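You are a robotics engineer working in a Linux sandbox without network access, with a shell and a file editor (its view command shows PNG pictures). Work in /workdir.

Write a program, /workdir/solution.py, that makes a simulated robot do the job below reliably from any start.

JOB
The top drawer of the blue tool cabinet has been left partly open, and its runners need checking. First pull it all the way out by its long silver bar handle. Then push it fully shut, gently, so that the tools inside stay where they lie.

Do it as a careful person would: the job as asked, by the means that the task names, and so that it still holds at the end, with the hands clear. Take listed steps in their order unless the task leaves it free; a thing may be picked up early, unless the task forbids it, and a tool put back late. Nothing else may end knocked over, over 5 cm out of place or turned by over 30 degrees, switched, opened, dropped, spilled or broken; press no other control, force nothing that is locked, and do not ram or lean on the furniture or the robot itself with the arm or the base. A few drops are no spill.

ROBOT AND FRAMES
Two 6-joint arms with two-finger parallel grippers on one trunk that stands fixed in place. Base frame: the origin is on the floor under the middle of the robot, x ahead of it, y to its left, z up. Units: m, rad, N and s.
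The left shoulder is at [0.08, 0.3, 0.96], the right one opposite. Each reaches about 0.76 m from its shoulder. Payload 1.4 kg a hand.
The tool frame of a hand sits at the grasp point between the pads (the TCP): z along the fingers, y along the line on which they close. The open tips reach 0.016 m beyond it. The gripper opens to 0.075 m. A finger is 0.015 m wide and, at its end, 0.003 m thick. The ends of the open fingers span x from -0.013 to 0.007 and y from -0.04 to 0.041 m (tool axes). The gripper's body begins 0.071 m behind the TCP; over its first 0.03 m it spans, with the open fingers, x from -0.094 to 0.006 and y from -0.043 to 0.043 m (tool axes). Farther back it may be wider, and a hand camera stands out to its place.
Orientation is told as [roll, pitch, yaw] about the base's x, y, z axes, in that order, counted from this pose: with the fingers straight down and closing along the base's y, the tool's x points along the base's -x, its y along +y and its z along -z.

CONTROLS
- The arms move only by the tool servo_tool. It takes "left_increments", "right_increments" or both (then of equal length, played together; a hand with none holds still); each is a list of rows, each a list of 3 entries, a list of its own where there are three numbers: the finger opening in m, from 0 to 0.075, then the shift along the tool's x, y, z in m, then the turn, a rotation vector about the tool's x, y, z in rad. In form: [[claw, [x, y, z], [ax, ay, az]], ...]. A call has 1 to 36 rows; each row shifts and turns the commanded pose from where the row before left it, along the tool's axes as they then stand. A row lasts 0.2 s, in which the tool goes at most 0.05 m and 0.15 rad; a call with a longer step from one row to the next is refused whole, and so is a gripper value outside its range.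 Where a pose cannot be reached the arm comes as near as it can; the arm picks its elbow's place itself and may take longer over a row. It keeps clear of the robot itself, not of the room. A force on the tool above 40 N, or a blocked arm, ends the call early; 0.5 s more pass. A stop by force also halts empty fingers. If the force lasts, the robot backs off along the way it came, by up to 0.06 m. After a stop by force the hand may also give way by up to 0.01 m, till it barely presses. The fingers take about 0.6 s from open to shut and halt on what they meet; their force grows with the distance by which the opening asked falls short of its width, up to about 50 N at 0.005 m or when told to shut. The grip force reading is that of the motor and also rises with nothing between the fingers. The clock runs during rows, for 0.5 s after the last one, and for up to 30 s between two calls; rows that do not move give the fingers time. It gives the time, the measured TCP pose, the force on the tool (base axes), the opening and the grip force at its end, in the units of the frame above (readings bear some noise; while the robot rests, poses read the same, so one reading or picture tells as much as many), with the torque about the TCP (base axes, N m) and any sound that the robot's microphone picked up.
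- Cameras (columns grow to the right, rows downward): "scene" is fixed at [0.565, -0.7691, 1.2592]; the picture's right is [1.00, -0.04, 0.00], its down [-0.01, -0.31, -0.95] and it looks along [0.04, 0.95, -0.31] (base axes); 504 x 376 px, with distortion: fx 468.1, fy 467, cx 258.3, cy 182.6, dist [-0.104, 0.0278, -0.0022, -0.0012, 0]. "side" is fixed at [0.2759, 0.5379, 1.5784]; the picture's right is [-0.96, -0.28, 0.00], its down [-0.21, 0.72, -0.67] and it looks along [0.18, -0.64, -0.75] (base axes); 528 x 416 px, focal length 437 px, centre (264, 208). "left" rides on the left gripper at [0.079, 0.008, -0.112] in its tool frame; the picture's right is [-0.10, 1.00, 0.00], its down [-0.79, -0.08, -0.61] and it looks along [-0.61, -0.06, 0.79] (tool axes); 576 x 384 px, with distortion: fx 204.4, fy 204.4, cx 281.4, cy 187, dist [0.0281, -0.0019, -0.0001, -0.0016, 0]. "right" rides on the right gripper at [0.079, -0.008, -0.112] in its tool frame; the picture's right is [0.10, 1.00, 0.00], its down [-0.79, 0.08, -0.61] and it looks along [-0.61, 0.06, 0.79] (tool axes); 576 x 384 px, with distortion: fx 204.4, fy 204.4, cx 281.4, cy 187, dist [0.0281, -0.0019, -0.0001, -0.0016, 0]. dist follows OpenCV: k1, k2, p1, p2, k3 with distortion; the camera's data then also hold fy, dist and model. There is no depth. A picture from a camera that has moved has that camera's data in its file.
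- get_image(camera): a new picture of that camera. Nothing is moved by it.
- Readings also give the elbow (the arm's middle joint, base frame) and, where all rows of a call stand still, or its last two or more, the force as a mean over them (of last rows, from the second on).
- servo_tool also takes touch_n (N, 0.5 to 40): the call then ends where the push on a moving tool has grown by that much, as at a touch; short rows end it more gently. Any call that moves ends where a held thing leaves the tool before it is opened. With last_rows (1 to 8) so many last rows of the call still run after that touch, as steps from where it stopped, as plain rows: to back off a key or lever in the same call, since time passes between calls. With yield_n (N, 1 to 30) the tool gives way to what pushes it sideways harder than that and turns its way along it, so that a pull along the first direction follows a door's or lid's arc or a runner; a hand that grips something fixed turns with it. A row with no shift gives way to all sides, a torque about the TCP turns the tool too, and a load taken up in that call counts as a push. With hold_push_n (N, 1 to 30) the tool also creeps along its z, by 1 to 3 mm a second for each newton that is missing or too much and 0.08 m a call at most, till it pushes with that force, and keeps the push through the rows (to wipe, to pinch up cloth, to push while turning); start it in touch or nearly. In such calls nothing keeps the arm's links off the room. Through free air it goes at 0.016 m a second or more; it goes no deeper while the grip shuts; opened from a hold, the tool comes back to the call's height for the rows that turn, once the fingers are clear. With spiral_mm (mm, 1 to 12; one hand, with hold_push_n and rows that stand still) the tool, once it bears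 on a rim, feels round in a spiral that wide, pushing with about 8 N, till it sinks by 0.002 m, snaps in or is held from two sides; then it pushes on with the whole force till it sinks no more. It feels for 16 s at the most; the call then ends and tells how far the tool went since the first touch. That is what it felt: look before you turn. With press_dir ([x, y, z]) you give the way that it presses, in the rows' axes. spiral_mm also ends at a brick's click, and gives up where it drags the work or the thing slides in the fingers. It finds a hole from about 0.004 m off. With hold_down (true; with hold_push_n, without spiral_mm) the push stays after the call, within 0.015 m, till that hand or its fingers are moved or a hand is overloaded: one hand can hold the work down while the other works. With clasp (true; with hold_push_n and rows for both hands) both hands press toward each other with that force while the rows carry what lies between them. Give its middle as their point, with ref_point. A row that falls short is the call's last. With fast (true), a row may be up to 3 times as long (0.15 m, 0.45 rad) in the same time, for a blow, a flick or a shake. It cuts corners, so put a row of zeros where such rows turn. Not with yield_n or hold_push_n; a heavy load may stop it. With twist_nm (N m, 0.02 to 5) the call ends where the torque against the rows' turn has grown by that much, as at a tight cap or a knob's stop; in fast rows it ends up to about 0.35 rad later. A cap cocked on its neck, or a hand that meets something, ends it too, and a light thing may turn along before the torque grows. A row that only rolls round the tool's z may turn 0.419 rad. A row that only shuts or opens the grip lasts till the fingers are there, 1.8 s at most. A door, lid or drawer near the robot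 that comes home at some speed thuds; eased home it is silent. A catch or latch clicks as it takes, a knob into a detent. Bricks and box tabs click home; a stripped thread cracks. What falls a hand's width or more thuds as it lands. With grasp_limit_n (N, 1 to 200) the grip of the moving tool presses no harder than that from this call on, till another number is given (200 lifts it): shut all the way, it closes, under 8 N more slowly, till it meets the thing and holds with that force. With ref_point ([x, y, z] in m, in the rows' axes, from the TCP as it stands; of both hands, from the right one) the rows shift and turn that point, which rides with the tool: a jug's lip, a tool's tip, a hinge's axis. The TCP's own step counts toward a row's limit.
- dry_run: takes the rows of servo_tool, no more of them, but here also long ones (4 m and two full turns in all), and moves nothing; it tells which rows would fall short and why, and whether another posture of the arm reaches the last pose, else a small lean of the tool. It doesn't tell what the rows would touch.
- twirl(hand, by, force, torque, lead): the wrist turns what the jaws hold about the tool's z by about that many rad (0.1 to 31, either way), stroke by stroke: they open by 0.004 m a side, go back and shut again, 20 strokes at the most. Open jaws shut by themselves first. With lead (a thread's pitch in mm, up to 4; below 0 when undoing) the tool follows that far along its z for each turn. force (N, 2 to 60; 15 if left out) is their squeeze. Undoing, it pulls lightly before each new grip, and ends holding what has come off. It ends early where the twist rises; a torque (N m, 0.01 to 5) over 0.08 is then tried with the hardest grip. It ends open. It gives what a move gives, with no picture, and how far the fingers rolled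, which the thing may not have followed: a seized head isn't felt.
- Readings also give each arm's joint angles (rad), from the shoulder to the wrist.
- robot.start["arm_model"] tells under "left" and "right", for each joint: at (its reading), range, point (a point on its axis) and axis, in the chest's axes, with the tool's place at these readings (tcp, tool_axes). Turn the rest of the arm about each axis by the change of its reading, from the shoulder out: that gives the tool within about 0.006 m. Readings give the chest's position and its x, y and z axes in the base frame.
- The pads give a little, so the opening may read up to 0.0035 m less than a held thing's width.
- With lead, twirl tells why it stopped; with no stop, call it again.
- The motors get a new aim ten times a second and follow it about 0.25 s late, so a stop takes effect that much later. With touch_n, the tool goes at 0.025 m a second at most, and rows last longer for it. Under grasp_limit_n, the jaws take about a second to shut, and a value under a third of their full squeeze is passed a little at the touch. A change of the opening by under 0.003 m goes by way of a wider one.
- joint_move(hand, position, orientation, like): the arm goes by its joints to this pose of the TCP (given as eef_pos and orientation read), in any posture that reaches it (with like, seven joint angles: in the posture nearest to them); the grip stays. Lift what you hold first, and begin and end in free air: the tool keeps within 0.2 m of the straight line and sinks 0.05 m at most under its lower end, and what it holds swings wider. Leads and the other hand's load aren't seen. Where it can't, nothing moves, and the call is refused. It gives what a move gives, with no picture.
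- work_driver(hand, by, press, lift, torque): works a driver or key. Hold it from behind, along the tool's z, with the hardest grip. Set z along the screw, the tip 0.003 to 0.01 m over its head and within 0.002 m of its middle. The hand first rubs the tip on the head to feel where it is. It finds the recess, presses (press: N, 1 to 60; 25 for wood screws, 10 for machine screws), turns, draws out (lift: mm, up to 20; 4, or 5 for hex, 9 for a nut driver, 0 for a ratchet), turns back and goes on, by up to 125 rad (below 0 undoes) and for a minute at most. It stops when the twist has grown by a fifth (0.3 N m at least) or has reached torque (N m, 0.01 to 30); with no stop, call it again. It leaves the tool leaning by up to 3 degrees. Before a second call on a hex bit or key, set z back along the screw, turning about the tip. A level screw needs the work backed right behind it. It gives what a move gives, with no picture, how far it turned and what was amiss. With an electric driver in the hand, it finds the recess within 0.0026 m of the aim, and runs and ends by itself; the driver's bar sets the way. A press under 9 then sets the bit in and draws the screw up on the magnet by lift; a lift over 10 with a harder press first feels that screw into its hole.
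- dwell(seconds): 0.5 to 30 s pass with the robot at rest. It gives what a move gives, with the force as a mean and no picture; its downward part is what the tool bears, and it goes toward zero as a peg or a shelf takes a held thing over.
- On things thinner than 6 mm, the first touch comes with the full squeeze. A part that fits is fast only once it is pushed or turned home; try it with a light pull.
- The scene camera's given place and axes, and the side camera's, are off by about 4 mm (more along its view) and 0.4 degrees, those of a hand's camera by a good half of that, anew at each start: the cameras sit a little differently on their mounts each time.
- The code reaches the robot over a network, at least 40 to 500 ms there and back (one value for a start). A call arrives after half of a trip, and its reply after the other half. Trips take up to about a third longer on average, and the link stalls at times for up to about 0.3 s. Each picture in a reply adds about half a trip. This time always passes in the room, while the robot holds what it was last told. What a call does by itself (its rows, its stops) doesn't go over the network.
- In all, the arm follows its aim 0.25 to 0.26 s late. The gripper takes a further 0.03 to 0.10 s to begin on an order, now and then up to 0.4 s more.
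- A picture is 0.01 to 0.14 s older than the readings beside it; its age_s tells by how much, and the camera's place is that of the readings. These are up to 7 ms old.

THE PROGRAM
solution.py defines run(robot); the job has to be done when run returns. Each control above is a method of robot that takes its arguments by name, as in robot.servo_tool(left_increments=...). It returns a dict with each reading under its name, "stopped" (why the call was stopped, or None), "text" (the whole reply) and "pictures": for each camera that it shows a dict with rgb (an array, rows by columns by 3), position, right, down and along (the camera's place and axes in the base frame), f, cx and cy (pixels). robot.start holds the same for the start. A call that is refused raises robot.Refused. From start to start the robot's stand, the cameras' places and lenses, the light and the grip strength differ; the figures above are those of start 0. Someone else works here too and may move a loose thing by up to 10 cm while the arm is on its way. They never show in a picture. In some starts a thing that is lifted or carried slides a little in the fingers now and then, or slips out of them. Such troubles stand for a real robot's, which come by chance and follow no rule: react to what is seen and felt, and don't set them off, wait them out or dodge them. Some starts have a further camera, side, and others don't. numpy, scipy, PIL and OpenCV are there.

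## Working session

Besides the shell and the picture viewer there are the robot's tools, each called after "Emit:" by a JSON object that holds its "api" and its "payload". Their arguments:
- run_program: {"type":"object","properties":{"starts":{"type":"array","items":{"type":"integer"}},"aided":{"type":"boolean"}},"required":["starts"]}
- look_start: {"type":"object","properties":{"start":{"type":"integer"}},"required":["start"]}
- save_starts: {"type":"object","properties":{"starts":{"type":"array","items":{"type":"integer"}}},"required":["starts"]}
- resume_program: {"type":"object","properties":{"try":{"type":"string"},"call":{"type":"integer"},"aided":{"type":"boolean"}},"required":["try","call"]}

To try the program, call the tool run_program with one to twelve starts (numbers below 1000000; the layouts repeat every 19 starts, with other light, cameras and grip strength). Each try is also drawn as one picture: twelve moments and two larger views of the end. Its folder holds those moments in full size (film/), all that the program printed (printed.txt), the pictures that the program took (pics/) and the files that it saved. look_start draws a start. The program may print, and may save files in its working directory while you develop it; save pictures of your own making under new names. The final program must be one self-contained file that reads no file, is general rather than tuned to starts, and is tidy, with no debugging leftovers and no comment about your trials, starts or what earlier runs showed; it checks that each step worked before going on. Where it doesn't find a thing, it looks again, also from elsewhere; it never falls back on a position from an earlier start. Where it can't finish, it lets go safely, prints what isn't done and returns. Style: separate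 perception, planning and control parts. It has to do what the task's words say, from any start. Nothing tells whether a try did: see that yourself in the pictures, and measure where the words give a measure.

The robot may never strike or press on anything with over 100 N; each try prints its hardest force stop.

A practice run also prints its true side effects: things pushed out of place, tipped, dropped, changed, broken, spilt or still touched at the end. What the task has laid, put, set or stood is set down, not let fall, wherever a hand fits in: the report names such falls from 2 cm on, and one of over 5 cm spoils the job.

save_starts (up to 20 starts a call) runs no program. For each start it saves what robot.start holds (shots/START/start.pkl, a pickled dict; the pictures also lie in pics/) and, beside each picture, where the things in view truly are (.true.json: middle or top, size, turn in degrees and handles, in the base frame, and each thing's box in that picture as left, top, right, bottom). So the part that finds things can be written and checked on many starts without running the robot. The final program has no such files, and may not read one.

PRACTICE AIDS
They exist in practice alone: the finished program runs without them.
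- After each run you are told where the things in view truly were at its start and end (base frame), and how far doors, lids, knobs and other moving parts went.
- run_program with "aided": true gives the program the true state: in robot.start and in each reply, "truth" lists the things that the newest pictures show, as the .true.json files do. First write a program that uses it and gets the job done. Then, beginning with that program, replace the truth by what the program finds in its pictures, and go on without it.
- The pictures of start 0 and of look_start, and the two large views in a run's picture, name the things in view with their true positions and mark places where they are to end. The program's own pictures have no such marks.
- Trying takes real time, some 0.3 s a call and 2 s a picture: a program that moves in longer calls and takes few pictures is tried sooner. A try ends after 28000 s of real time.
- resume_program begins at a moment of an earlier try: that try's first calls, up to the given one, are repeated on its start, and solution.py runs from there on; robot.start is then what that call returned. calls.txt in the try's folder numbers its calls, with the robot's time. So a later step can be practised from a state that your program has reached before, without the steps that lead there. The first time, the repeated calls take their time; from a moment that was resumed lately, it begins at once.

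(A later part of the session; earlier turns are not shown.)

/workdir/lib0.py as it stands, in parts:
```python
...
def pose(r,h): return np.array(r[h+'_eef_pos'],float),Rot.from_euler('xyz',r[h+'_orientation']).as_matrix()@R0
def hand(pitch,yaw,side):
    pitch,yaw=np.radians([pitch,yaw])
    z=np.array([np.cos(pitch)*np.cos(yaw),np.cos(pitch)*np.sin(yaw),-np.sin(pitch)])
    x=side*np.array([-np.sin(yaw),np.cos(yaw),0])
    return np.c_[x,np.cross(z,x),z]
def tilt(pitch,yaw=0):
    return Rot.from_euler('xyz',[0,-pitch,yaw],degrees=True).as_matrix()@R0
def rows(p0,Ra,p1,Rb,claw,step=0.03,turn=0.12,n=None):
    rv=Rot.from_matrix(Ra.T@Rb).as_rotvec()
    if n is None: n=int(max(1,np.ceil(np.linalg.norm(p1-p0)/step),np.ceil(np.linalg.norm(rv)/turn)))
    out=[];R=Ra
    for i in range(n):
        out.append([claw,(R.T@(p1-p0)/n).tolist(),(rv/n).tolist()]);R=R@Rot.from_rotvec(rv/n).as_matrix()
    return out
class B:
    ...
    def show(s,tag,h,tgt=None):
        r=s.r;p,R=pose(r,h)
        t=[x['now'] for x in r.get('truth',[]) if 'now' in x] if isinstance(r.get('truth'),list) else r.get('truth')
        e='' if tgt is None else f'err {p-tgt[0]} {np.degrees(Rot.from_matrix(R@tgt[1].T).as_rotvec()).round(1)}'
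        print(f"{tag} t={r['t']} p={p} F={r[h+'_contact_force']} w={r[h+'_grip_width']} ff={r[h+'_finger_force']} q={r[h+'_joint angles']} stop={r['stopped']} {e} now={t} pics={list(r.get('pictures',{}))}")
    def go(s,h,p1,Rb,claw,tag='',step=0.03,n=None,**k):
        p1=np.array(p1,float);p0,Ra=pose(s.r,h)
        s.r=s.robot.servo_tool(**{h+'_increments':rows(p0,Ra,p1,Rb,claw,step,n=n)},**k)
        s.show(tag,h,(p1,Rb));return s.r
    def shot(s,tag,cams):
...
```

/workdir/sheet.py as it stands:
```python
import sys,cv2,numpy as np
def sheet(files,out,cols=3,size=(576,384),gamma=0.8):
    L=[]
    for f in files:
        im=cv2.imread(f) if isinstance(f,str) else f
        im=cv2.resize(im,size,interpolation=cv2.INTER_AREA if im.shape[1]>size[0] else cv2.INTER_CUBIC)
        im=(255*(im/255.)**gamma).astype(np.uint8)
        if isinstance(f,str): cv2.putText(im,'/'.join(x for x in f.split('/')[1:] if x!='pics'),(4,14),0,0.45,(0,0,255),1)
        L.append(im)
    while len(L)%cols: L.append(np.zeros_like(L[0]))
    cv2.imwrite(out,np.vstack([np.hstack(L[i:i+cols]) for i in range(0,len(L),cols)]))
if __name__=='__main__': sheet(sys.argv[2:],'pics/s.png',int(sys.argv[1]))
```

Emit:
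{"api": "run_program", "payload": {"starts": [0], "aided": true}}

```text
start 0: the program ran to its end; ended at 75 s after 49 calls; force stops 2, the hardest at 44 N; side effects: none; picture: runs/003_start0/film.png
truly, at the start (base frame, m): top tool cabinet drawer middle [0.802, -0.1, 0.852], slid to 0.08 (shut 0.0, open 0.375)
truly, at the end (base frame, m): top tool cabinet drawer middle [0.882, -0.1, 0.852], slid to 0.0002 (shut 0.0, open 0.375)
truly, parts that move: top tool cabinet drawer slides from 0 (shut) to 375 (open) mm: 80 at the start, 0 to 284.6 on the way, 0.2 at the end; kitchen scale tare button slides from 0 (shut) to 2 (open) mm: -0 at the start, -0 to -0 on the way, -0 at the end; second tool cabinet drawer slides from 0 (shut) to 375 (open) mm: 0 at the start, 0 to 0 on the way, 0 at the end; third tool cabinet drawer slides from 0 (shut) to 375 (open) mm: 0 at the start, 0 to 0 on the way, 0 at the end
 pics=[]
relax t=47.9 p=[0.451  0.0175 0.9332] F=[-7.0, 1.6, -0.1] w=0.0264 ff=49.6 q=[0.808, 0.548, 0.0, 2.447, -1.306, 2.356, 1.738] stop=None err [-0.0118  0.0025 -0.0005] [0.3 0.2 0.2] now=[0.2791, -0.0] pics=[]
push t=55.4 p=[0.6239 0.0189 0.935 ] F=[-13.3, 6.5, -0.7] w=0.0266 ff=50.1 q=[0.532, 0.846, 0.0, 1.791, -0.984, 2.084, 1.682] stop=None err [0.0029 0.0014 0.0018] [ 0.7 -0.7 -0.1] now=[0.106, -0.0, 0.0, 0.0] pics=[]
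push t=60.8 p=[0.7298 0.019  0.937 ] F=[-1.2, 0.3, -0.5] w=0.026 ff=49.9 q=[0.436, 1.152, 0.0, 1.161, -0.686, 1.995, 1.662] stop=stopped in row 23 (left hand): the force on the tool passed its limit at 40 N (the readings are from after the stop); the commanded pose is now the measured one err [-0.0541  0.0001  0.002 ] [ 0.2 -1.2  0.3] now=[0.0, -0.0, 0.0, 0.0] pics=[]
    >> heard: click
    >> stops so far: 1, the hardest at 40 N
    >> stopped in row 23 (left hand): the force on the tool passed its limit at 40 N (the readings are from after the stop); the commanded pose is now the measured one
push small t=62.3 p=[0.7299 0.0191 0.9373] F=[2.2, -1.5, -0.3] w=0.0256 ff=50.3 q=[0.438, 1.161, 0.0, 1.159, -0.71, 2.005, 1.656] stop=stopped in row 4 (left hand): the force on the tool passed its limit at 44 N (the readings are from after the stop); the commanded pose is now the measured one err [-0.0079  0.0001  0.0003] [-0.1 -0.9  0.5] now=[0.0, -0.0, 0.0, 0.0] pics=[]
    >> stops so far: 2, the hardest at 44 N
    >> stopped in row 4 (left hand): the force on the tool passed its limit at 44 N (the readings are from after the stop); the commanded pose is now the measured one
open t=65.8 p=[0.73   0.0189 0.9349] F=[-2.0, 0.6, 0.1] w=0.0603 ff=0.2 q=[0.438, 1.161, 0.0, 1.159, -0.702, 2.002, 1.656] stop=None  now=[0.0001, -0.0, 0.0, 0.0] pics=[]
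    >> stops so far: 2, the hardest at 44 N
back t=68.8 p=[0.5825 0.019  0.9279] F=[4.4, -3.1, -2.8] w=0.0603 ff=0.0 q=[0.581, 0.78, 0.0, 1.976, -1.105, 2.135, 1.667] stop=None err [ 0.0025  0.0001 -0.007 ] [ 0.8  1.5 -0.6] now=[0.0002, -0.0, 0.0, 0.0] pics=[]
both t=74.3 p=[0.3968 0.072  1.0374] F=[-3.7, 3.9, -2.9] w=0.0 ff=33.8 q=[0.641, 0.166, 0.0, 1.48, 0.927, 1.766, 0.333] stop=None err [-0.0032  0.002   0.0074] [-1.5 -0.9  0.4] now=[0.0002] pics=[]
both t=74.3 p=[ 0.3972 -0.2703  1.031 ] F=[-0.2, -1.6, -0.1] w=0.0 ff=38.3 q=[0.052, -0.093, 0.0, 1.77, 0.897, 1.452, -0.176] stop=None err [-0.0028 -0.0003  0.001 ] [ 0.2 -0.1  0.2] now=[0.0002] pics=[]
    >> stops so far: 2, the hardest at 44 N
```

```bash
cd /workdir; cat runs/003_start0/printed.txt | cut -c1-400 | head -40; d=runs/003_start0/pics; ls $d/*.png | tr '\n' ' '; python3 sheet.py 4 $(ls $d/*.png | grep -v 000_)
```

```text
both t=2.5 p=[0.3999 0.0703 1.0009] F=[-7.4, 4.9, -4.9] w=0.0 ff=37.0 q=[0.618, 0.309, 0.0, 1.396, 1.021, 1.716, 0.328] stop=None err [-0.0001  0.0003  0.0009] [-0.4  0.   0. ] now=[0.08] pics=[]
both t=2.5 p=[ 0.3998 -0.2724  0.9982] F=[5.2, -0.1, 0.8] w=0.0 ff=36.7 q=[0.068, 0.037, 0.0, 1.728, 0.953, 1.497, -0.168] stop=None err [-0.0002 -0.0024 -0.0018] [-0.3  0.4 -0.7] now=[0.08] pics=[]
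both t=4.5 p=[0.4002 0.0692 1.0265] F=[2.8, -1.7, 2.9] w=0.0 ff=37.4 q=[0.646, 0.216, 0.0, 1.447, 0.951, 1.777, 0.33] stop=None err [ 0.0002 -0.0008 -0.0035] [0.5 0.7 0.2] now=[0.08] pics=[]
both t=4.5 p=[ 0.4016 -0.2673  1.0303] F=[3.5, 0.3, 3.3] w=0.0 ff=37.2 q=[0.061, -0.072, 0.0, 1.752, 0.897, 1.456, -0.176] stop=None err [0.0016 0.0027 0.0003] [0.2 0.2 0.6] now=[0.08] pics=[]
both t=6.8 p=[0.3985 0.0709 1.0784] F=[2.3, -1.2, 1.7] w=0.0 ff=36.8 q=[0.672, 0.099, 0.0, 1.443, 0.915, 1.84, 0.314] stop=None err [-0.0015  0.0009 -0.0016] [ 0.1  0.3 -0. ] now=[0.08] pics=[]
both t=6.8 p=[ 0.3981 -0.2701  1.0782] F=[3.0, 1.0, 3.2] w=0.0 ff=36.9 q=[0.037, -0.183, 0.0, 1.721, 0.89, 1.419, -0.173] stop=None err [-0.0019 -0.0001 -0.0018] [-0.1  0.3  0.2] now=[0.08] pics=[]
park t=9.6 p=[ 0.3579 -0.4192  1.0833] F=[-2.2, 5.1, -5.1] w=0.0752 ff=0.1 q=[-0.579, -0.117, 0.0, 1.614, 1.133, 1.005, -0.77] stop=None err [-0.0021  0.0008  0.0033] [-0.1 -0.6 -0.4] now=[0.08] pics=[]
turn t=13.6 p=[0.4975 0.0209 0.9391] F=[-2.3, 2.7, 3.5] w=0.0747 ff=0.1 q=[0.707, 0.546, 0.0, 2.3, -1.129, 2.262, 1.662] stop=None err [0.0015 0.0009 0.0071] [ 0.2 -0.6 -0.6] now=[0.08, -0.0, 0.0] pics=[]
near t=16.0 p=[0.6062 0.0178 0.9325] F=[-5.3, 2.5, 3.2] w=0.0747 ff=0.1 q=[0.562, 0.789, 0.0, 1.861, -0.953, 2.136, 1.653] stop=None err [ 0.0002 -0.0022  0.0055] [-0.9 -1.   0.5] now=[0.08, -0.0, 0.0, 0.0] pics=[]
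in t=18.6 p=[0.6501 0.0188 0.9318] F=[-4.7, 2.3, 2.1] w=0.0747 ff=0.0 q=[0.508, 0.881, 0.0, 1.651, -0.824, 2.07, 1.635] stop=None err [-0.0009 -0.0012 -0.0002] [ 0.1 -0.2 -0.3] now=[0.08, -0.0, 0.0, 0.0] pics=[]
shut t=21.0 p=[0.6512 0.0186 0.9348] F=[-5.1, 1.9, 0.0] w=0.0277 ff=50.0 q=[0.506, 0.89, 0.0, 1.649, -0.85, 2.063, 1.684] stop=None  now=[0.0797, -0.0, 0.0, 0.0] pics=[]
pull t=23.1 p=[0.6404 0.0176 0.9354] F=[-8.9, 4.4, -0.4] w=0.0268 ff=49.3 q=[0.517, 0.88, 0.0, 1.705, -0.925, 2.072, 1.688] stop=stopped in row 5 (left hand): the force on the tool changed by as much as was asked; the commanded pose now lies on the row's line, as far along as the tool got err [ 0.1292 -0.001   0.0006] [-0.9 -1.5 -0.2] now=[0.0894, -0.0, 0.0, 0.0] pics=[]
    >> stopped in row 5 (left hand): the force on the tool changed by as much as was asked; the commanded pose now lies on the row's line, as far along as the tool got
pull t=29.5 p=[0.5067 0.0153 0.9347] F=[6.5, -4.9, -1.7] w=0.026 ff=49.7 q=[0.702, 0.635, 0.0, 2.26, -1.234, 2.25, 1.714] stop=None err [ 0.0063 -0.0023 -0.0007] [-0.7 -0.3 -0.3] now=[0.221, -0.0, 0.0] pics=[]
pull small t=31.1 p=[0.4989 0.0152 0.9347] F=[8.3, -6.0, -3.8] w=0.026 ff=49.8 q=[0.716, 0.623, 0.0, 2.286, -1.246, 2.264, 1.717] stop=None err [ 0.0002 -0.0001  0.    ] [0. 0. 0.] now=[0.2287, -0.0, 0.0] pics=[]
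pull small t=32.7 p=[0.4906 0.0152 0.9344] F=[7.0, -5.7, -3.1] w=0.026 ff=49.7 q=[0.73, 0.611, 0.0, 2.314, -1.26, 2.279, 1.719] stop=None err [-0.0003  0.     -0.0003] [-0.1  0.1 -0. ] now=[0.2371, -0.0, 0.0] pics=[]
pull small t=34.3 p=[0.4827 0.0151 0.9345] F=[6.0, -4.7, -3.9] w=0.026 ff=50.3 q=[0.745, 0.599, 0.0, 2.339, -1.269, 2.293, 1.723] stop=None err [ 0.0001 -0.0001  0.0001] [ 0.1  0.1 -0. ] now=[0.2446, -0.0, 0.0] pics=[]
pull small t=35.9 p=[0.4744 0.0151 0.9344] F=[7.5, -7.3, -7.0] w=0.026 ff=50.7 q=[0.761, 0.586, 0.0, 2.368, -1.281, 2.309, 1.726] stop=None err [-0.0003  0.     -0.0001] [-0.1  0.   0. ] now=[0.2531, -0.0] pics=[]
pull small t=37.4 p=[0.4659 0.0152 0.9338] F=[6.4, -6.7, -3.6] w=0.026 ff=50.3 q=[0.778, 0.574, 0.0, 2.395, -1.293, 2.327, 1.73] stop=None err [-0.0005  0.0001 -0.0006] [ 0.   0.1 -0. ] now=[0.2618, -0.0] pics=[]
pull small t=39.0 p=[0.4581 0.0149 0.9341] F=[6.2, -4.2, -3.3] w=0.026 ff=49.9 q=[0.796, 0.562, 0.0, 2.417, -1.302, 2.342, 1.735] stop=None err [ 0.0002 -0.0003  0.0003] [ 0.   0.1 -0. ] now=[0.2693, -0.0] pics=[]
pull small t=40.6 p=[0.451  0.0149 0.9339] F=[6.6, -5.6, -4.0] w=0.026 ff=50.2 q=[0.81, 0.553, 0.0, 2.44, -1.311, 2.358, 1.738] stop=None err [ 0.0009  0.     -0.0002] [0. 0. 0.] now=[0.2763, -0.0] pics=[]
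pull small t=42.2 p=[0.4429 0.015  0.9337] F=[6.7, -5.5, -3.7] w=0.026 ff=49.7 q=[0.829, 0.543, 0.0, 2.463, -1.319, 2.375, 1.742] stop=None err [-0.0001  0.0001 -0.0002] [-0.1  0.1 -0. ] now=[0.2845, -0.0] pics=[]
still t=43.8 p=[0.4428 0.015  0.9337] F=[6.7, -5.5, -3.4] w=0.026 ff=50.0 q=[0.829, 0.543, 0.0, 2.464, -1.319, 2.375, 1.742] stop=None  now=[0.2846, -0.0] pics=[]
relax t=47.9 p=[0.451  0.0175 0.9332] F=[-7.0, 1.6, -0.1] w=0.0264 ff=49.6 q=[0.808, 0.548, 0.0, 2.447, -1.306, 2.356, 1.738] stop=None err [-0.0118  0.0025 -0.0005] [0.3 0.2 0.2] now=[0.2791, -0.0] pics=[]
push t=55.4 p=[0.6239 0.0189 0.935 ] F=[-13.3, 6.5, -0.7] w=0.0266 ff=50.1 q=[0.532, 0.846, 0.0, 1.791, -0.984, 2.084, 1.682] stop=None err [0.0029 0.0014 0.0018] [ 0.7 -0.7 -0.1] now=[0.106, -0.0, 0.0, 0.0] pics=[]
push t=60.8 p=[0.7298 0.019  0.937 ] F=[-1.2, 0.3, -0.5] w=0.026 ff=49.9 q=[0.436, 1.152, 0.0, 1.161, -0.686, 1.995, 1.662] stop=stopped in row 23 (left hand): the force on the tool passed its limit at 40 N (the readings are from after the stop); the commanded pose is now the measured one err [-0.0541  0.0001  0.002 ] [ 0.2 -1.2  0.3] now=[0.0, -0.0, 0.0, 0.0] pics=[]
    >> heard: click
    >> stops so far: 1, the hardest at 40 N
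    >> stopped in row 23 (left hand): the force on the tool passed its limit at 40 N (the readings are from after the stop); the commanded pose is now the measured one
push small t=62.3 p=[0.7299 0.0191 0.9373] F=[2.2, -1.5, -0.3] w=0.0256 ff=50.3 q=[0.438, 1.161, 0.0, 1.159, -0.71, 2.005, 1.656] stop=stopped in row 4 (left hand): the force on the tool passed its limit at 44 N (the readings are from after the stop); the commanded pose is now the measured one err [-0.0079  0.0001  0.0003] [-0.1 -0.9  0.5] now=[0.0, -0.0, 0.0, 0.0] pics=[]
    >> stops so far: 2, the hardest at 44 N
    >> stopped in row 4 (left hand): the force on the tool passed its limit at 44 N (the readings are from after the stop); the commanded pose is now the measured one
open t=65.8 p=[0.73   0.0189 0.9349] F=[-2.0, 0.6, 0.1] w=0.0603 ff=0.2 q=[0.438, 1.161, 0.0, 1.159, -0.702, 2.002, 1.656] stop=None  now=[0.0001, -0.0, 0.0, 0.0] pics=[]
    >> stops so far: 2, the hardest at 44 N
back t=68.8 p=[0.5825 0.019  0.9279] F=[4.4, -3.1, -2.8] w=0.0603 ff=0.0 q=[0.581, 0.78, 0.0, 1.976, -1.105, 2.135, 1.667] stop=None err [ 0.0025  0.0001 -0.007 ] [ 0.8  1.5 -0.6] now=[0.0002, -0.0, 0.0, 0.0] pics=[]
both t=74.3 p=[0.3968 0.072  1.0374] F=[-3.7, 3.9, -2.9] w=0.0 ff=33.8 q=[0.641, 0.166, 0.0, 1.48, 0.927, 1.766, 0.333] stop=None err [-0.0032  0.002   0.0074] [-1.5 -0.9  0.4] now=[0.0002] pics=[]
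both t=74.3 p=[ 0.3972 -0.2703  1.031 ] F=[-0.2, -1.6, -0.1] w=0.0 ff=38.3 q=[0.052, -0.093, 0.0, 1.77, 0.897, 1.452, -0.176] stop=None err [-0.0028 -0.0003  0.001 ] [ 0.2 -0.1  0.2] now=[0.0002] pics=[]
    >> stops so far: 2, the hardest at 44 N
runs/003_start0/pics/000_left.png runs/003_start0/pics/000_right.png runs/003_start0/pics/000_scene.png runs/003_start0/pics/000_side.png runs/003_start0/pics/002_left.png runs/003_start0/pics/003_right.png runs/003_start0/pics/005_left.png runs/003_start0/pics/006_right.png runs/003_start0/pics/009_left.png runs/003_start0/pics/010_right.png runs/003_start0/pics/015_left.png runs/003_start0/pics/017_left.png runs/003_start0/pics/019_scene.png runs/003_start0/pics/021_left.png runs/003_start0/pics/036_left.png runs/003_start0/pics/037_right.png runs/003_start0/pics/038_scene.png runs/003_start0/pics/039_side.png runs/003_start0/pics/046_left.png runs/003_start0/pics/047_right.png runs/003_start0/pics/048_scene.png runs/003_start0/pics/049_side.png runs/003_start0/pics/053_left.png runs/003_start0/pics/054_scene.png runs/003_start0/pics/055_side.png runs/003_start0/pics/057_left.png runs/003_start0/pics/059_right.png 
```

View /workdir/pics/s.png

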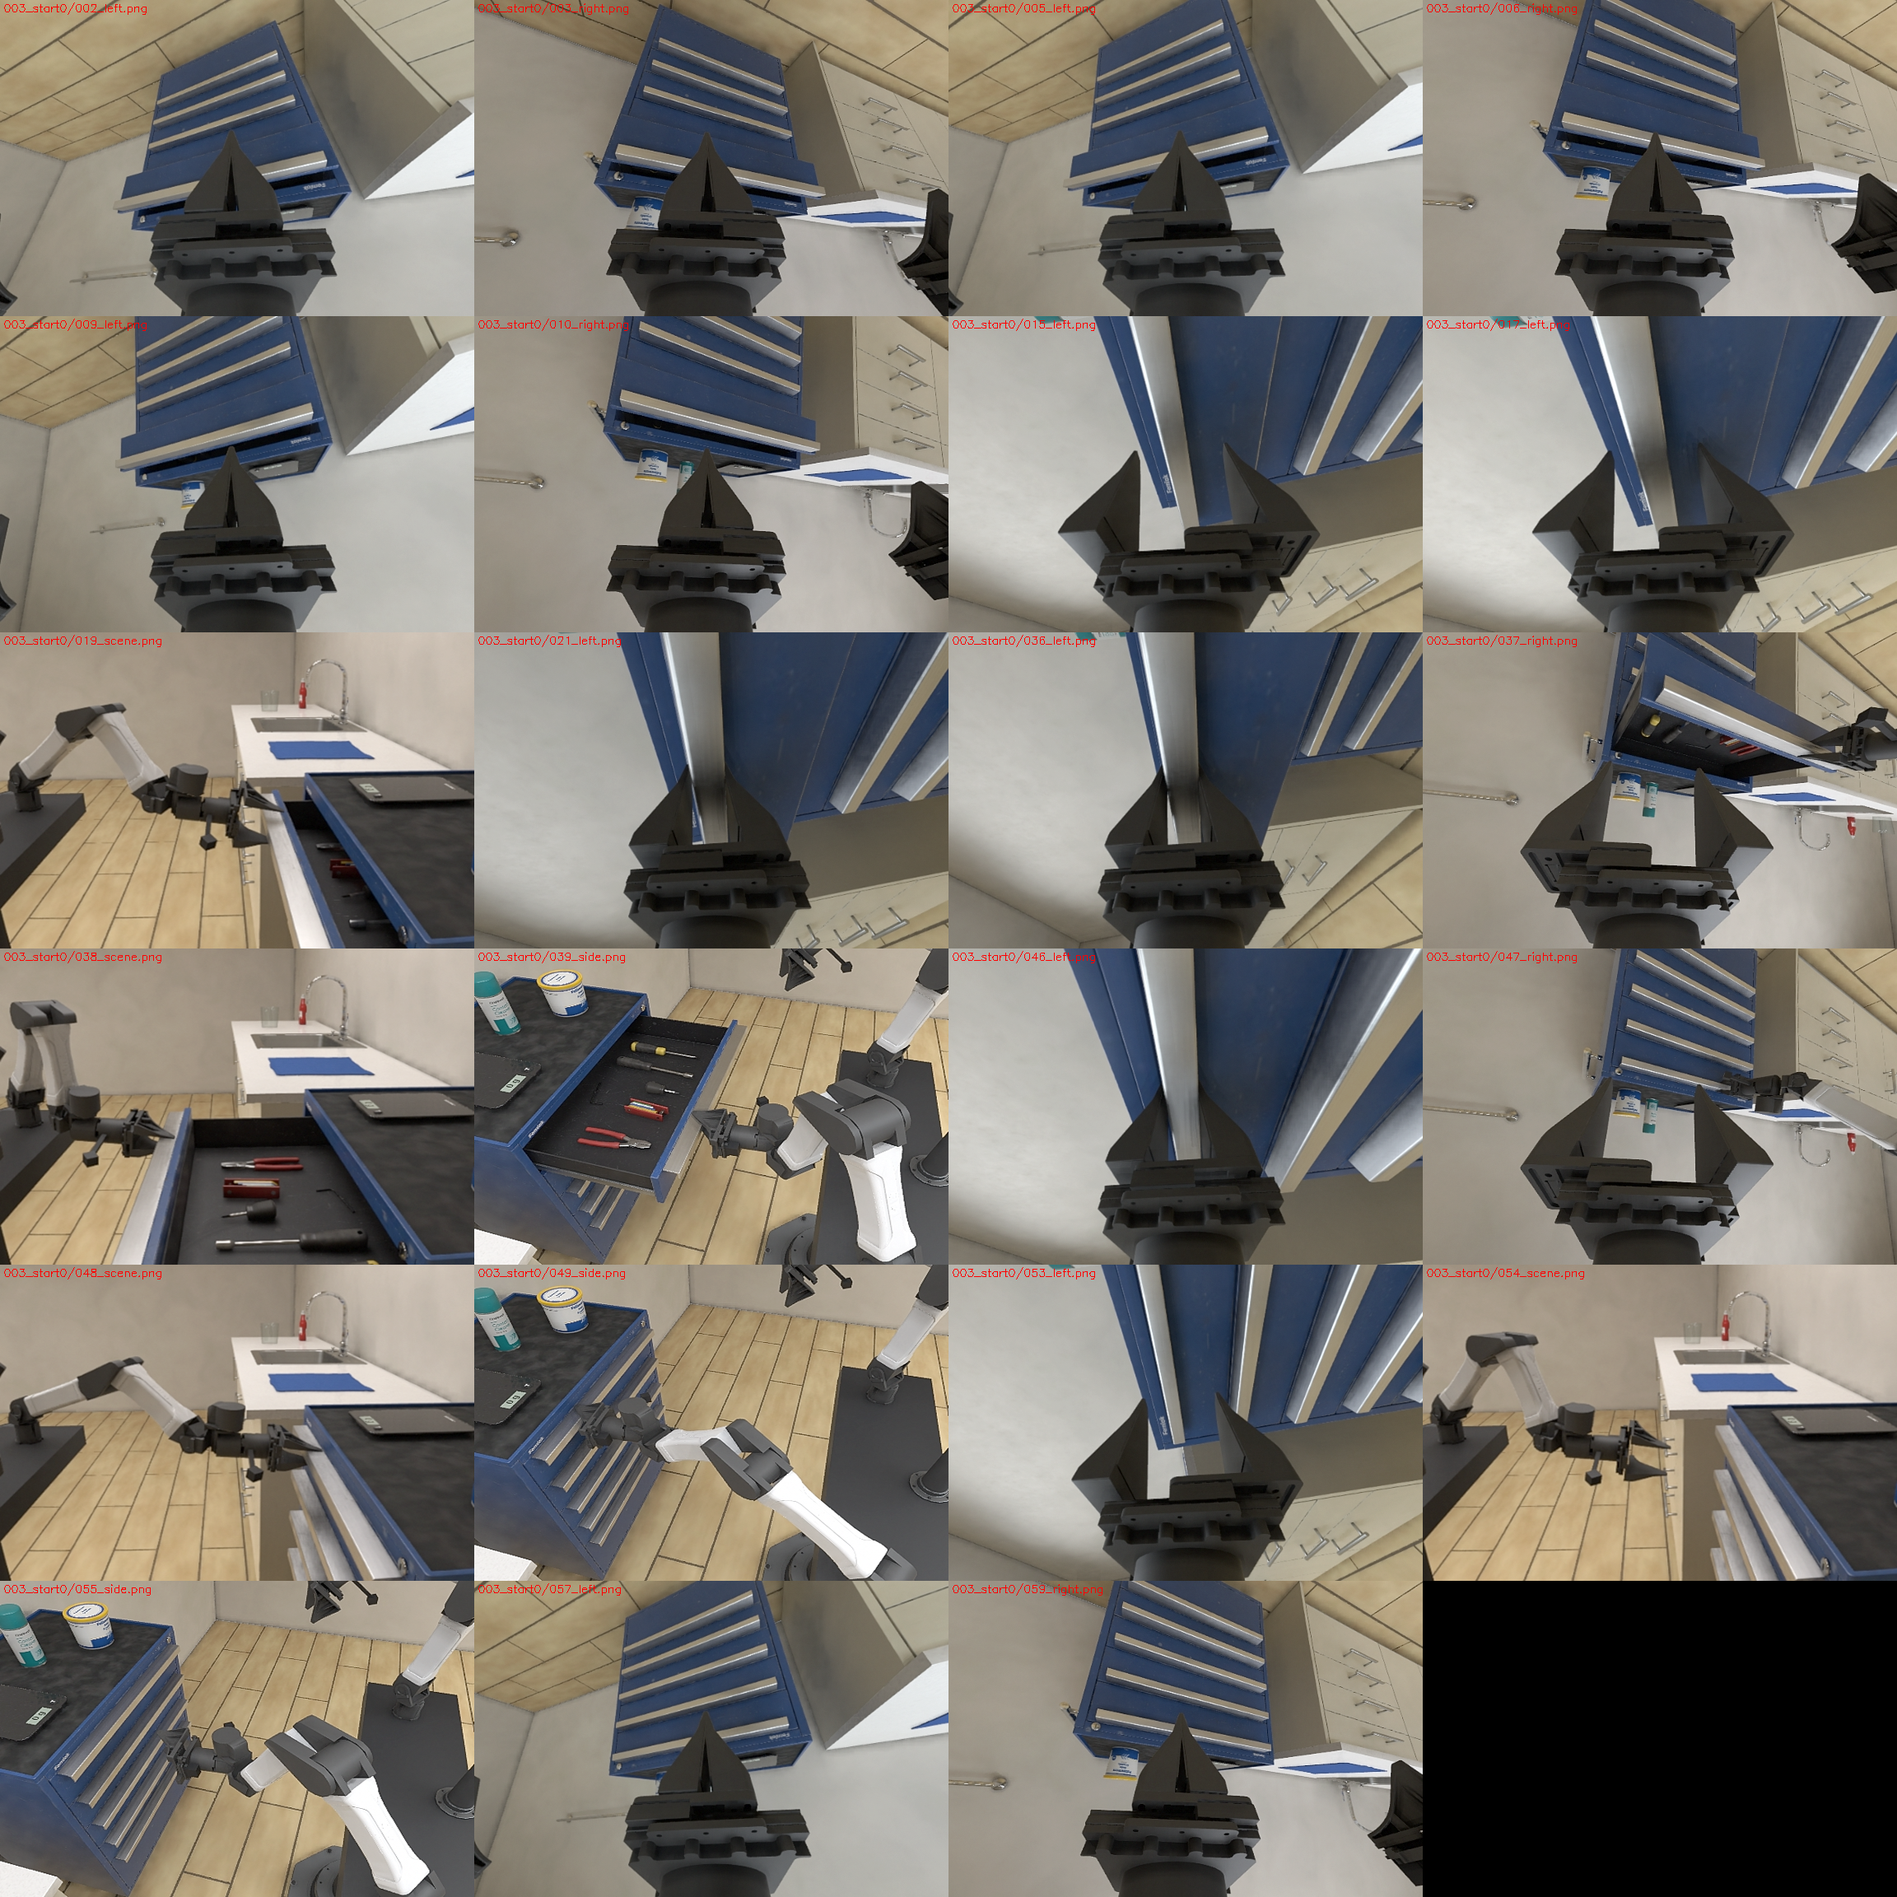

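```bash
cd /workdir; python3 -c "
import cv2,scipy,numpy;print(cv2.__version__,scipy.__version__,numpy.__version__);print(cv2.createLineSegmentDetector())"
cat >> lib0.py <<'E'
def both(b,pl,Rl,pr,Rr,claw):
    n=1
    for h,p,R in (('left',pl,Rl),('right',pr,Rr)):
        n=max(n,len(rows(*pose(b.r,h),np.array(p),R,claw)))
    b.r=b.robot.servo_tool(left_increments=rows(*pose(b.r,'left'),np.array(pl),Rl,claw,n=n),right_increments=rows(*pose(b.r,'right'),np.array(pr),Rr,claw,n=n))
    b.show('both','left',(np.array(pl),Rl));b.show('both','right',(np.array(pr),Rr))
    extra(b)
def extra(b):
    for l in b.r['text'].split('\n'):
        if not l.startswith(('t:','left_','right_','chest','left joints allow','right joints allow')): print('    >>',l)
E
cat lib0.py > solution.py; cat >> solution.py <<'E'
def run(robot):
    import cv2;print(cv2.__version__)
    b=B(robot)
    H=np.array([x for x in robot.start['truth'] if 'handles' in x][0]['handles'][0])
    for i,(t,z,c) in enumerate(((36,1.07,0),(36,1.07,H[1]))):
        both(b,[0.40,c+0.15,z],tilt(t,-10),[0.40,c-0.15,z],tilt(t,10),0.004)
        b.shot(f'survey{i}',['left','right'])
    b.go('right',[0.33,-0.45,1.10],tilt(50,10),0.075,'park');extra(b)
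    G=hand(7,0,-1);y=0.02 if H[0]<0.67 else 0.07
    b.go('left',[H[0]-0.15,y,H[2]+0.03],G,0.075,'turn');extra(b)
    b.shot('l15h',['left'])
    b.go('left',[H[0]-0.15,y,H[2]-0.01],G,0.075,'down',step=0.015)
    b.shot('l15',['left'])
    b.go('left',[H[0]-0.09,y,H[2]-0.01],G,0.075,'near',step=0.015)
    b.shot('l09',['left'])
    b.go('left',[H[0]-0.045,y,H[2]-0.005],G,0.075,'near',step=0.01)
    b.shot('l045',['left','scene'])
    b.go('left',[H[0]-0.045,y,H[2]+0.02],G,0.075,'near',step=0.01)
    b.shot('l045h',['left'])
    print('.'*1500)
E
```

```text
4.12.0 1.16.1 2.3.5
< cv2.LineSegmentDetector 0x7f39df4a57b0>
```

Emit:
{"api": "run_program", "payload": {"starts": [1,3,4,5,6,7,8,12,13,15,17,18], "aided": true}}

```text
start 1: the program ran to its end; ended at 18 s after 18 calls; force stops 0; side effects: none; picture: runs/004_start1/film.png
truly, at the start (base frame, m): top tool cabinet drawer middle [0.852, -0.05, 0.852], slid to 0.08 (shut 0.0, open 0.375)
truly, at the end (base frame, m): top tool cabinet drawer middle [0.852, -0.05, 0.852], slid to 0.08 (shut 0.0, open 0.375); hex key set middle [0.869, 0.01, 0.833], turned 175.0 degrees; kitchen scale tare button middle [0.912, 0.065, 0.979], slid to -0.0 (shut 0.0, open 0.002); stubby screwdriver middle [0.859, -0.08, 0.835], turned -175.0 degrees; pliers middle [0.898, 0.138, 0.827], turned -178.0 degrees; kitchen scale middle [0.998, 0.12, 0.969], turned -90.0 degrees; second tool cabinet drawer middle [0.932, -0.05, 0.726], slid to 0.0 (shut 0.0, open 0.375); nut driver middle [0.919, -0.17, 0.834], turned 178.0 degrees; flat screwdriver middle [0.919, -0.26, 0.834], turned -178.0 degrees; third tool cabinet drawer middle [0.932, -0.05, 0.599], slid to 0.0 (shut 0.0, open 0.375)
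truly, parts that move: top tool cabinet drawer slides from 0 (shut) to 375 (open) mm: 80 at the start, 80 to 80 on the way, 80 at the end; kitchen scale tare button slides from 0 (shut) to 2 (open) mm: -0 at the start, -0 to -0 on the way, -0 at the end; second tool cabinet drawer slides from 0 (shut) to 375 (open) mm: 0 at the start, 0 to 0 on the way, 0 at the end; third tool cabinet drawer slides from 0 (shut) to 375 (open) mm: 0 at the start, 0 to 0 on the way, 0 at the end
6, 2.7] w=0.0751 ff=0.1 q=[0.52, 0.55, 0.0, 2.253, -1.093, 2.087, 1.628] stop=None err [-0.0007  0.0028  0.0007] [ 0.7 -0.   0. ] now=[0.08, -0.0] pics=[]
down t=12.3 p=[0.5464 0.0704 0.9027] F=[-2.5, 3.3, 3.3] w=0.0751 ff=0.1 q=[0.524, 0.702, 0.0, 2.239, -1.229, 2.089, 1.639] stop=None err [0.0004 0.0004 0.0007] [ 0.2 -0.  -0.1] now=[0.08, -0.0, 0.0] pics=[]
near t=14.0 p=[0.6062 0.0682 0.9072] F=[-4.5, 1.0, 2.1] w=0.0751 ff=0.1 q=[0.461, 0.808, 0.0, 1.983, -1.101, 2.039, 1.637] stop=None err [ 0.0002 -0.0018  0.0052] [-0.7 -0.9  0.6] now=[0.08, -0.0, 0.0] pics=[]
near t=16.0 p=[0.651  0.0687 0.9082] F=[-5.5, 1.3, 1.7] w=0.0751 ff=0.0 q=[0.414, 0.888, 0.0, 1.768, -0.953, 1.979, 1.63] stop=None err [ 0.     -0.0013  0.0012] [-0.4  0.  -0.1] now=[0.08, -0.0, 0.0, 0.0] pics=[]
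near t=17.8 p=[0.6515 0.0696 0.9162] F=[0.9, -0.5, -4.3] w=0.0751 ff=0.0 q=[0.412, 0.848, 0.0, 1.768, -0.885, 1.977, 1.628] stop=None err [ 0.0005 -0.0004 -0.0158] [0.4 1.4 0. ] now=[0.08, -0.0, 0.0, 0.0] pics=[]
............................................................................................................................................................................................................................................................................................................................................................................................................................................................................................................................................................................................................................................................................................................................................................................................................................................................................................................................................................................................................................................................................................................................................................................................................................................................................................................................................................................................................................................................................................................................................................

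start 3: the program ran to its end; ended at 16 s after 18 calls; force stops 0; side effects: none; picture: runs/004_start3/film.png
truly, at the start (base frame, m): top tool cabinet drawer middle [0.802, -0.1, 0.852], slid to 0.08 (shut 0.0, open 0.375)
truly, at the end (base frame, m): top tool cabinet drawer middle [0.802, -0.1, 0.852], slid to 0.08 (shut 0.0, open 0.375); hex key set middle [0.819, -0.04, 0.833], turned 175.0 degrees; kitchen scale tare button middle [0.862, 0.015, 0.979], slid to -0.0 (shut 0.0, open 0.002); stubby screwdriver middle [0.809, -0.13, 0.835], turned -175.0 degrees; pliers middle [0.848, 0.088, 0.827], turned -178.0 degrees; second tool cabinet drawer middle [0.882, -0.1, 0.726], slid to 0.0 (shut 0.0, open 0.375); kitchen scale middle [0.948, 0.07, 0.969], turned -90.0 degrees; nut driver middle [0.869, -0.22, 0.834], turned 178.0 degrees; third tool cabinet drawer middle [0.882, -0.1, 0.599], slid to 0.0 (shut 0.0, open 0.375); flat screwdriver middle [0.869, -0.31, 0.834], turned -178.0 degrees
truly, parts that move: top tool cabinet drawer slides from 0 (shut) to 375 (open) mm: 80 at the start, 80 to 80 on the way, 80 at the end; kitchen scale tare button slides from 0 (shut) to 2 (open) mm: -0 at the start, -0 to -0 on the way, -0 at the end; second tool cabinet drawer slides from 0 (shut) to 375 (open) mm: 0 at the start, 0 to 0 on the way, 0 at the end; third tool cabinet drawer slides from 0 (shut) to 375 (open) mm: 0 at the start, 0 to 0 on the way, 0 at the end
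 w=0.0749 ff=0.1 q=[0.716, 0.536, 0.0, 2.3, -1.103, 2.285, 1.662] stop=None err [-0.0004  0.0013 -0.0036] [ 1.  -0.   0.1] now=[0.08, -0.0, 0.0] pics=[]
down t=11.2 p=[0.4966 0.0205 0.9031] F=[-0.5, 0.7, 3.9] w=0.0749 ff=0.1 q=[0.716, 0.674, 0.0, 2.29, -1.229, 2.285, 1.677] stop=None err [0.0006 0.0005 0.0011] [0.1 0.1 0.3] now=[0.08, -0.0, 0.0] pics=[]
near t=12.7 p=[0.5561 0.0169 0.9069] F=[-4.9, 1.7, 3.3] w=0.0749 ff=0.1 q=[0.625, 0.771, 0.0, 2.066, -1.136, 2.185, 1.669] stop=None err [ 0.0001 -0.0031  0.0049] [-1.3 -0.9 -0.1] now=[0.08, -0.0, 0.0, 0.0] pics=[]
near t=14.3 p=[0.6004 0.0202 0.9089] F=[-4.5, 1.7, 2.1] w=0.0749 ff=0.2 q=[0.562, 0.833, 0.0, 1.888, -1.007, 2.133, 1.653] stop=None err [-0.0006  0.0002  0.0019] [-0.4 -0.1  0.3] now=[0.08, -0.0, 0.0, 0.0] pics=[]
near t=15.6 p=[0.6016 0.0203 0.9147] F=[-1.8, -0.1, -2.6] w=0.0749 ff=0.0 q=[0.559, 0.794, 0.0, 1.881, -0.93, 2.126, 1.644] stop=None err [ 0.0006  0.0003 -0.0173] [1.1 1.5 0. ] now=[0.08, -0.0, 0.0, 0.0] pics=[]
.........................................................................................................................................................................................................................................................................................................................................................................................................................................................................................................................................................................................................................................................................................................................................................................................................................................................................................................................................................................................................................................................................................................................................................................................................................................................................................................................................................................................................................................................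...................................................................................................

start 4: the program ran to its end; ended at 17 s after 18 calls; force stops 0; side effects: none; picture: runs/004_start4/film.png
truly, at the start (base frame, m): top tool cabinet drawer middle [0.852, -0.05, 0.852], slid to 0.08 (shut 0.0, open 0.375)
truly, at the end (base frame, m): top tool cabinet drawer middle [0.852, -0.05, 0.852], slid to 0.08 (shut 0.0, open 0.375); hex key set middle [0.869, 0.01, 0.833], turned 175.0 degrees; kitchen scale tare button middle [0.912, 0.065, 0.979], slid to -0.0 (shut 0.0, open 0.002); stubby screwdriver middle [0.859, -0.08, 0.835], turned -175.0 degrees; pliers middle [0.898, 0.138, 0.827], turned -178.0 degrees; kitchen scale middle [0.998, 0.12, 0.969], turned -90.0 degrees; second tool cabinet drawer middle [0.932, -0.05, 0.726], slid to 0.0 (shut 0.0, open 0.375); nut driver middle [0.919, -0.17, 0.834], turned 178.0 degrees; third tool cabinet drawer middle [0.932, -0.05, 0.599], slid to 0.0 (shut 0.0, open 0.375); flat screwdriver middle [0.919, -0.26, 0.834], turned -178.0 degrees
truly, parts that move: top tool cabinet drawer slides from 0 (shut) to 375 (open) mm: 80 at the start, 80 to 80 on the way, 80 at the end; kitchen scale tare button slides from 0 (shut) to 2 (open) mm: -0 at the start, -0 to -0 on the way, -0 at the end; second tool cabinet drawer slides from 0 (shut) to 375 (open) mm: 0 at the start, 0 to 0 on the way, 0 at the end; third tool cabinet drawer slides from 0 (shut) to 375 (open) mm: 0 at the start, 0 to 0 on the way, 0 at the end
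 2.6, 3.3] w=0.0751 ff=0.1 q=[0.529, 0.545, 0.0, 2.246, -1.073, 2.1, 1.641] stop=None err [-0.001  -0.0002  0.0022] [0.3 0.3 0.2] now=[0.08, -0.0] pics=[]
down t=11.5 p=[0.5472 0.0702 0.904 ] F=[-2.3, 1.2, 2.8] w=0.0751 ff=0.1 q=[0.522, 0.702, 0.0, 2.239, -1.236, 2.087, 1.639] stop=None err [0.0012 0.0002 0.002 ] [-0.1 -0.3 -0.1] now=[0.08, -0.0, 0.0] pics=[]
near t=13.1 p=[0.6073 0.0693 0.906 ] F=[-6.3, 2.1, 3.6] w=0.0751 ff=0.1 q=[0.454, 0.81, 0.0, 1.981, -1.1, 2.021, 1.635] stop=None err [ 0.0013 -0.0007  0.004 ] [-0.7 -0.8  0. ] now=[0.08, -0.0, 0.0] pics=[]
near t=14.8 p=[0.6518 0.0697 0.9062] F=[-6.1, 2.2, 2.6] w=0.0751 ff=0.0 q=[0.414, 0.892, 0.0, 1.766, -0.955, 1.986, 1.623] stop=None err [ 0.0008 -0.0003 -0.0008] [ 0.1 -0.   0.3] now=[0.08, -0.0, 0.0, 0.0] pics=[]
near t=16.5 p=[0.6515 0.0695 0.9177] F=[0.3, 0.3, -3.8] w=0.0751 ff=0.2 q=[0.412, 0.848, 0.0, 1.766, -0.888, 1.976, 1.623] stop=None err [ 0.0005 -0.0005 -0.0143] [ 0.5  1.2 -0.1] now=[0.08, -0.0, 0.0, 0.0] pics=[]
.........................................................................................................................................................................................................................................................................................................................................................................................................................................................................................................................................................................................................................................................................................................................................................................................................................................................................................................................................................................................................................................................................................................................................................................................................................................................................................................................................................................................................................................................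...................................................................................................

start 5: the program ran to its end; ended at 16 s after 18 calls; force stops 0; side effects: none; picture: runs/004_start5/film.png
truly, at the start (base frame, m): top tool cabinet drawer middle [0.802, -0.05, 0.852], slid to 0.08 (shut 0.0, open 0.375)
truly, at the end (base frame, m): top tool cabinet drawer middle [0.802, -0.05, 0.852], slid to 0.08 (shut 0.0, open 0.375); hex key set middle [0.819, 0.01, 0.833], turned 175.0 degrees; stubby screwdriver middle [0.809, -0.08, 0.835], turned -175.0 degrees; kitchen scale tare button middle [0.862, 0.065, 0.979], slid to -0.0 (shut 0.0, open 0.002); pliers middle [0.848, 0.138, 0.827], turned -178.0 degrees; nut driver middle [0.869, -0.17, 0.834], turned 178.0 degrees; second tool cabinet drawer middle [0.882, -0.05, 0.726], slid to 0.0 (shut 0.0, open 0.375); kitchen scale middle [0.948, 0.12, 0.969], turned -90.0 degrees; flat screwdriver middle [0.869, -0.26, 0.834], turned -178.0 degrees; third tool cabinet drawer middle [0.882, -0.05, 0.599], slid to 0.0 (shut 0.0, open 0.375); soda crystals tub middle [0.938, -0.25, 1.014], turned -90.0 degrees
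truly, parts that move: top tool cabinet drawer slides from 0 (shut) to 375 (open) mm: 80 at the start, 80 to 80 on the way, 80 at the end; kitchen scale tare button slides from 0 (shut) to 2 (open) mm: -0 at the start, -0 to -0 on the way, -0 at the end; second tool cabinet drawer slides from 0 (shut) to 375 (open) mm: 0 at the start, 0 to 0 on the way, 0 at the end; third tool cabinet drawer slides from 0 (shut) to 375 (open) mm: 0 at the start, 0 to 0 on the way, 0 at the end
0, 3.9, 2.6] w=0.075 ff=0.1 q=[0.712, 0.515, 0.0, 2.302, -1.07, 2.278, 1.676] stop=None err [-0.0001  0.0025 -0.0006] [0.6 0.6 0. ] now=[0.08, -0.0] pics=[]
down t=11.4 p=[0.4963 0.0186 0.902 ] F=[-2.4, 3.2, 3.0] w=0.075 ff=0.0 q=[0.719, 0.682, 0.0, 2.288, -1.239, 2.283, 1.676] stop=None err [ 0.0003 -0.0014  0.    ] [ 0.  -0.1  0. ] now=[0.08, -0.0, 0.0] pics=[]
near t=12.8 p=[0.5551 0.018  0.907 ] F=[-4.0, 2.8, 3.1] w=0.075 ff=0.1 q=[0.627, 0.77, 0.0, 2.072, -1.141, 2.196, 1.669] stop=None err [-0.0009 -0.002   0.005 ] [-1.2 -1.   0.3] now=[0.08, -0.0, 0.0] pics=[]
near t=14.5 p=[0.5997 0.0188 0.9065] F=[-5.6, 3.5, 2.9] w=0.075 ff=0.1 q=[0.564, 0.838, 0.0, 1.887, -1.011, 2.131, 1.651] stop=None err [-0.0013 -0.0012 -0.0005] [-0.2  0.   0. ] now=[0.08, -0.0, 0.0, 0.0] pics=[]
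near t=15.9 p=[0.6013 0.0209 0.9177] F=[1.2, -2.0, -3.8] w=0.075 ff=0.1 q=[0.56, 0.789, 0.0, 1.885, -0.934, 2.128, 1.642] stop=None err [ 0.0003  0.0009 -0.0143] [1.  1.2 0.1] now=[0.08, -0.0, 0.0, 0.0] pics=[]
............................................................................................................................................................................................................................................................................................................................................................................................................................................................................................................................................................................................................................................................................................................................................................................................................................................................................................................................................................................................................................................................................................................................................................................................................................................................................................................................................................................................................................................................................................................................................................

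start 6: the program ran to its end; ended at 25 s after 18 calls; force stops 0; side effects: none; picture: runs/004_start6/film.png
truly, at the start (base frame, m): top tool cabinet drawer middle [0.802, -0.1, 0.852], slid to 0.08 (shut 0.0, open 0.375)
truly, at the end (base frame, m): top tool cabinet drawer middle [0.802, -0.1, 0.852], slid to 0.08 (shut 0.0, open 0.375); hex key set middle [0.819, -0.04, 0.833], turned 175.0 degrees; kitchen scale tare button middle [0.862, 0.015, 0.979], slid to -0.0 (shut 0.0, open 0.002); stubby screwdriver middle [0.809, -0.13, 0.835], turned -175.0 degrees; pliers middle [0.848, 0.088, 0.827], turned -178.0 degrees; kitchen scale middle [0.948, 0.07, 0.969], turned -90.0 degrees; second tool cabinet drawer middle [0.882, -0.1, 0.726], slid to 0.0 (shut 0.0, open 0.375); nut driver middle [0.869, -0.22, 0.834], turned 178.0 degrees; flat screwdriver middle [0.869, -0.31, 0.834], turned -178.0 degrees
truly, parts that move: top tool cabinet drawer slides from 0 (shut) to 375 (open) mm: 80 at the start, 80 to 80 on the way, 80 at the end; kitchen scale tare button slides from 0 (shut) to 2 (open) mm: -0 at the start, -0 to -0 on the way, -0 at the end; second tool cabinet drawer slides from 0 (shut) to 375 (open) mm: 0 at the start, 0 to 0 on the way, 0 at the end; third tool cabinet drawer slides from 0 (shut) to 375 (open) mm: 0 at the start, 0 to 0 on the way, 0 at the end
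7, 3.4, 0.7] w=0.0749 ff=0.0 q=[0.716, 0.524, 0.0, 2.299, -1.093, 2.286, 1.667] stop=None err [0.0008 0.0015 0.0015] [ 0.4 -0.2  0.3] now=[0.08, -0.0] pics=[]
down t=16.0 p=[0.4955 0.0197 0.8998] F=[-0.2, 3.1, 2.9] w=0.0749 ff=0.0 q=[0.721, 0.679, 0.0, 2.292, -1.227, 2.288, 1.674] stop=None err [-0.0005 -0.0003 -0.0022] [0.6 0.4 0.2] now=[0.08, -0.0, 0.0] pics=[]
near t=18.6 p=[0.5543 0.0172 0.9084] F=[-3.7, 2.4, 2.7] w=0.0749 ff=0.0 q=[0.627, 0.761, 0.0, 2.075, -1.131, 2.19, 1.667] stop=None err [-0.0017 -0.0028  0.0064] [-1.  -0.7 -0.1] now=[0.08, -0.0, 0.0] pics=[]
near t=21.2 p=[0.6011 0.0198 0.9069] F=[-6.0, 2.1, 3.8] w=0.0749 ff=0.0 q=[0.56, 0.843, 0.0, 1.885, -1.019, 2.126, 1.651] stop=None err [ 0.0001 -0.0002 -0.0001] [-0.5 -0.4  0. ] now=[0.08, -0.0, 0.0, 0.0] pics=[]
near t=24.2 p=[0.6017 0.0201 0.9189] F=[0.9, -0.5, -3.6] w=0.0749 ff=0.0 q=[0.56, 0.791, 0.0, 1.883, -0.939, 2.126, 1.648] stop=None err [ 0.0007  0.0001 -0.0131] [ 0.5  1.  -0. ] now=[0.08, -0.0, 0.0] pics=[]
.........................................................................................................................................................................................................................................................................................................................................................................................................................................................................................................................................................................................................................................................................................................................................................................................................................................................................................................................................................................................................................................................................................................................................................................................................................................................................................................................................................................................................................................................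...................................................................................................

start 7: the program ran to its end; ended at 20 s after 18 calls; force stops 0; side effects: none; picture: runs/004_start7/film.png
truly, at the start (base frame, m): top tool cabinet drawer middle [0.852, -0.05, 0.852], slid to 0.08 (shut 0.0, open 0.375)
truly, at the end (base frame, m): top tool cabinet drawer middle [0.852, -0.05, 0.852], slid to 0.08 (shut 0.0, open 0.375); hex key set middle [0.869, 0.01, 0.833], turned 175.0 degrees; kitchen scale tare button middle [0.912, 0.065, 0.979], slid to -0.0 (shut 0.0, open 0.002); stubby screwdriver middle [0.859, -0.08, 0.835], turned -175.0 degrees; pliers middle [0.898, 0.138, 0.827], turned -178.0 degrees; second tool cabinet drawer middle [0.932, -0.05, 0.726], slid to 0.0 (shut 0.0, open 0.375); kitchen scale middle [0.998, 0.12, 0.969], turned -90.0 degrees; nut driver middle [0.919, -0.17, 0.834], turned 178.0 degrees; third tool cabinet drawer middle [0.932, -0.05, 0.599], slid to 0.0 (shut 0.0, open 0.375); flat screwdriver middle [0.919, -0.26, 0.834], turned -178.0 degrees
truly, parts that move: top tool cabinet drawer slides from 0 (shut) to 375 (open) mm: 80 at the start, 80 to 80 on the way, 80 at the end; kitchen scale tare button slides from 0 (shut) to 2 (open) mm: -0 at the start, -0 to -0 on the way, -0 at the end; second tool cabinet drawer slides from 0 (shut) to 375 (open) mm: 0 at the start, 0 to 0 on the way, 0 at the end; third tool cabinet drawer slides from 0 (shut) to 375 (open) mm: 0 at the start, 0 to 0 on the way, 0 at the end
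748 ff=0.1 q=[0.529, 0.553, 0.0, 2.257, -1.084, 2.093, 1.637] stop=None err [-0.0033 -0.0002 -0.0034] [ 0.6  0.7 -0.2] now=[0.08, -0.0, 0.0] pics=[]
down t=13.4 p=[0.5478 0.0698 0.9032] F=[-3.7, 1.2, 4.9] w=0.0748 ff=0.1 q=[0.525, 0.705, 0.0, 2.234, -1.229, 2.094, 1.637] stop=None err [ 0.0018 -0.0002  0.0012] [ 0.1 -0.1  0.2] now=[0.08, -0.0, 0.0] pics=[]
near t=15.3 p=[0.6049 0.0664 0.9095] F=[-4.3, 1.5, 2.7] w=0.0748 ff=0.0 q=[0.464, 0.801, 0.0, 1.988, -1.103, 2.032, 1.635] stop=None err [-0.0011 -0.0036  0.0075] [-0.7 -1.1  0.1] now=[0.08, -0.0, 0.0] pics=[]
near t=17.5 p=[0.6502 0.0704 0.9048] F=[-6.1, 1.6, 1.6] w=0.0748 ff=0.0 q=[0.41, 0.894, 0.0, 1.777, -0.967, 1.972, 1.63] stop=None err [-0.0008  0.0004 -0.0022] [-0.4 -0.  -0.2] now=[0.08, -0.0, 0.0, 0.0] pics=[]
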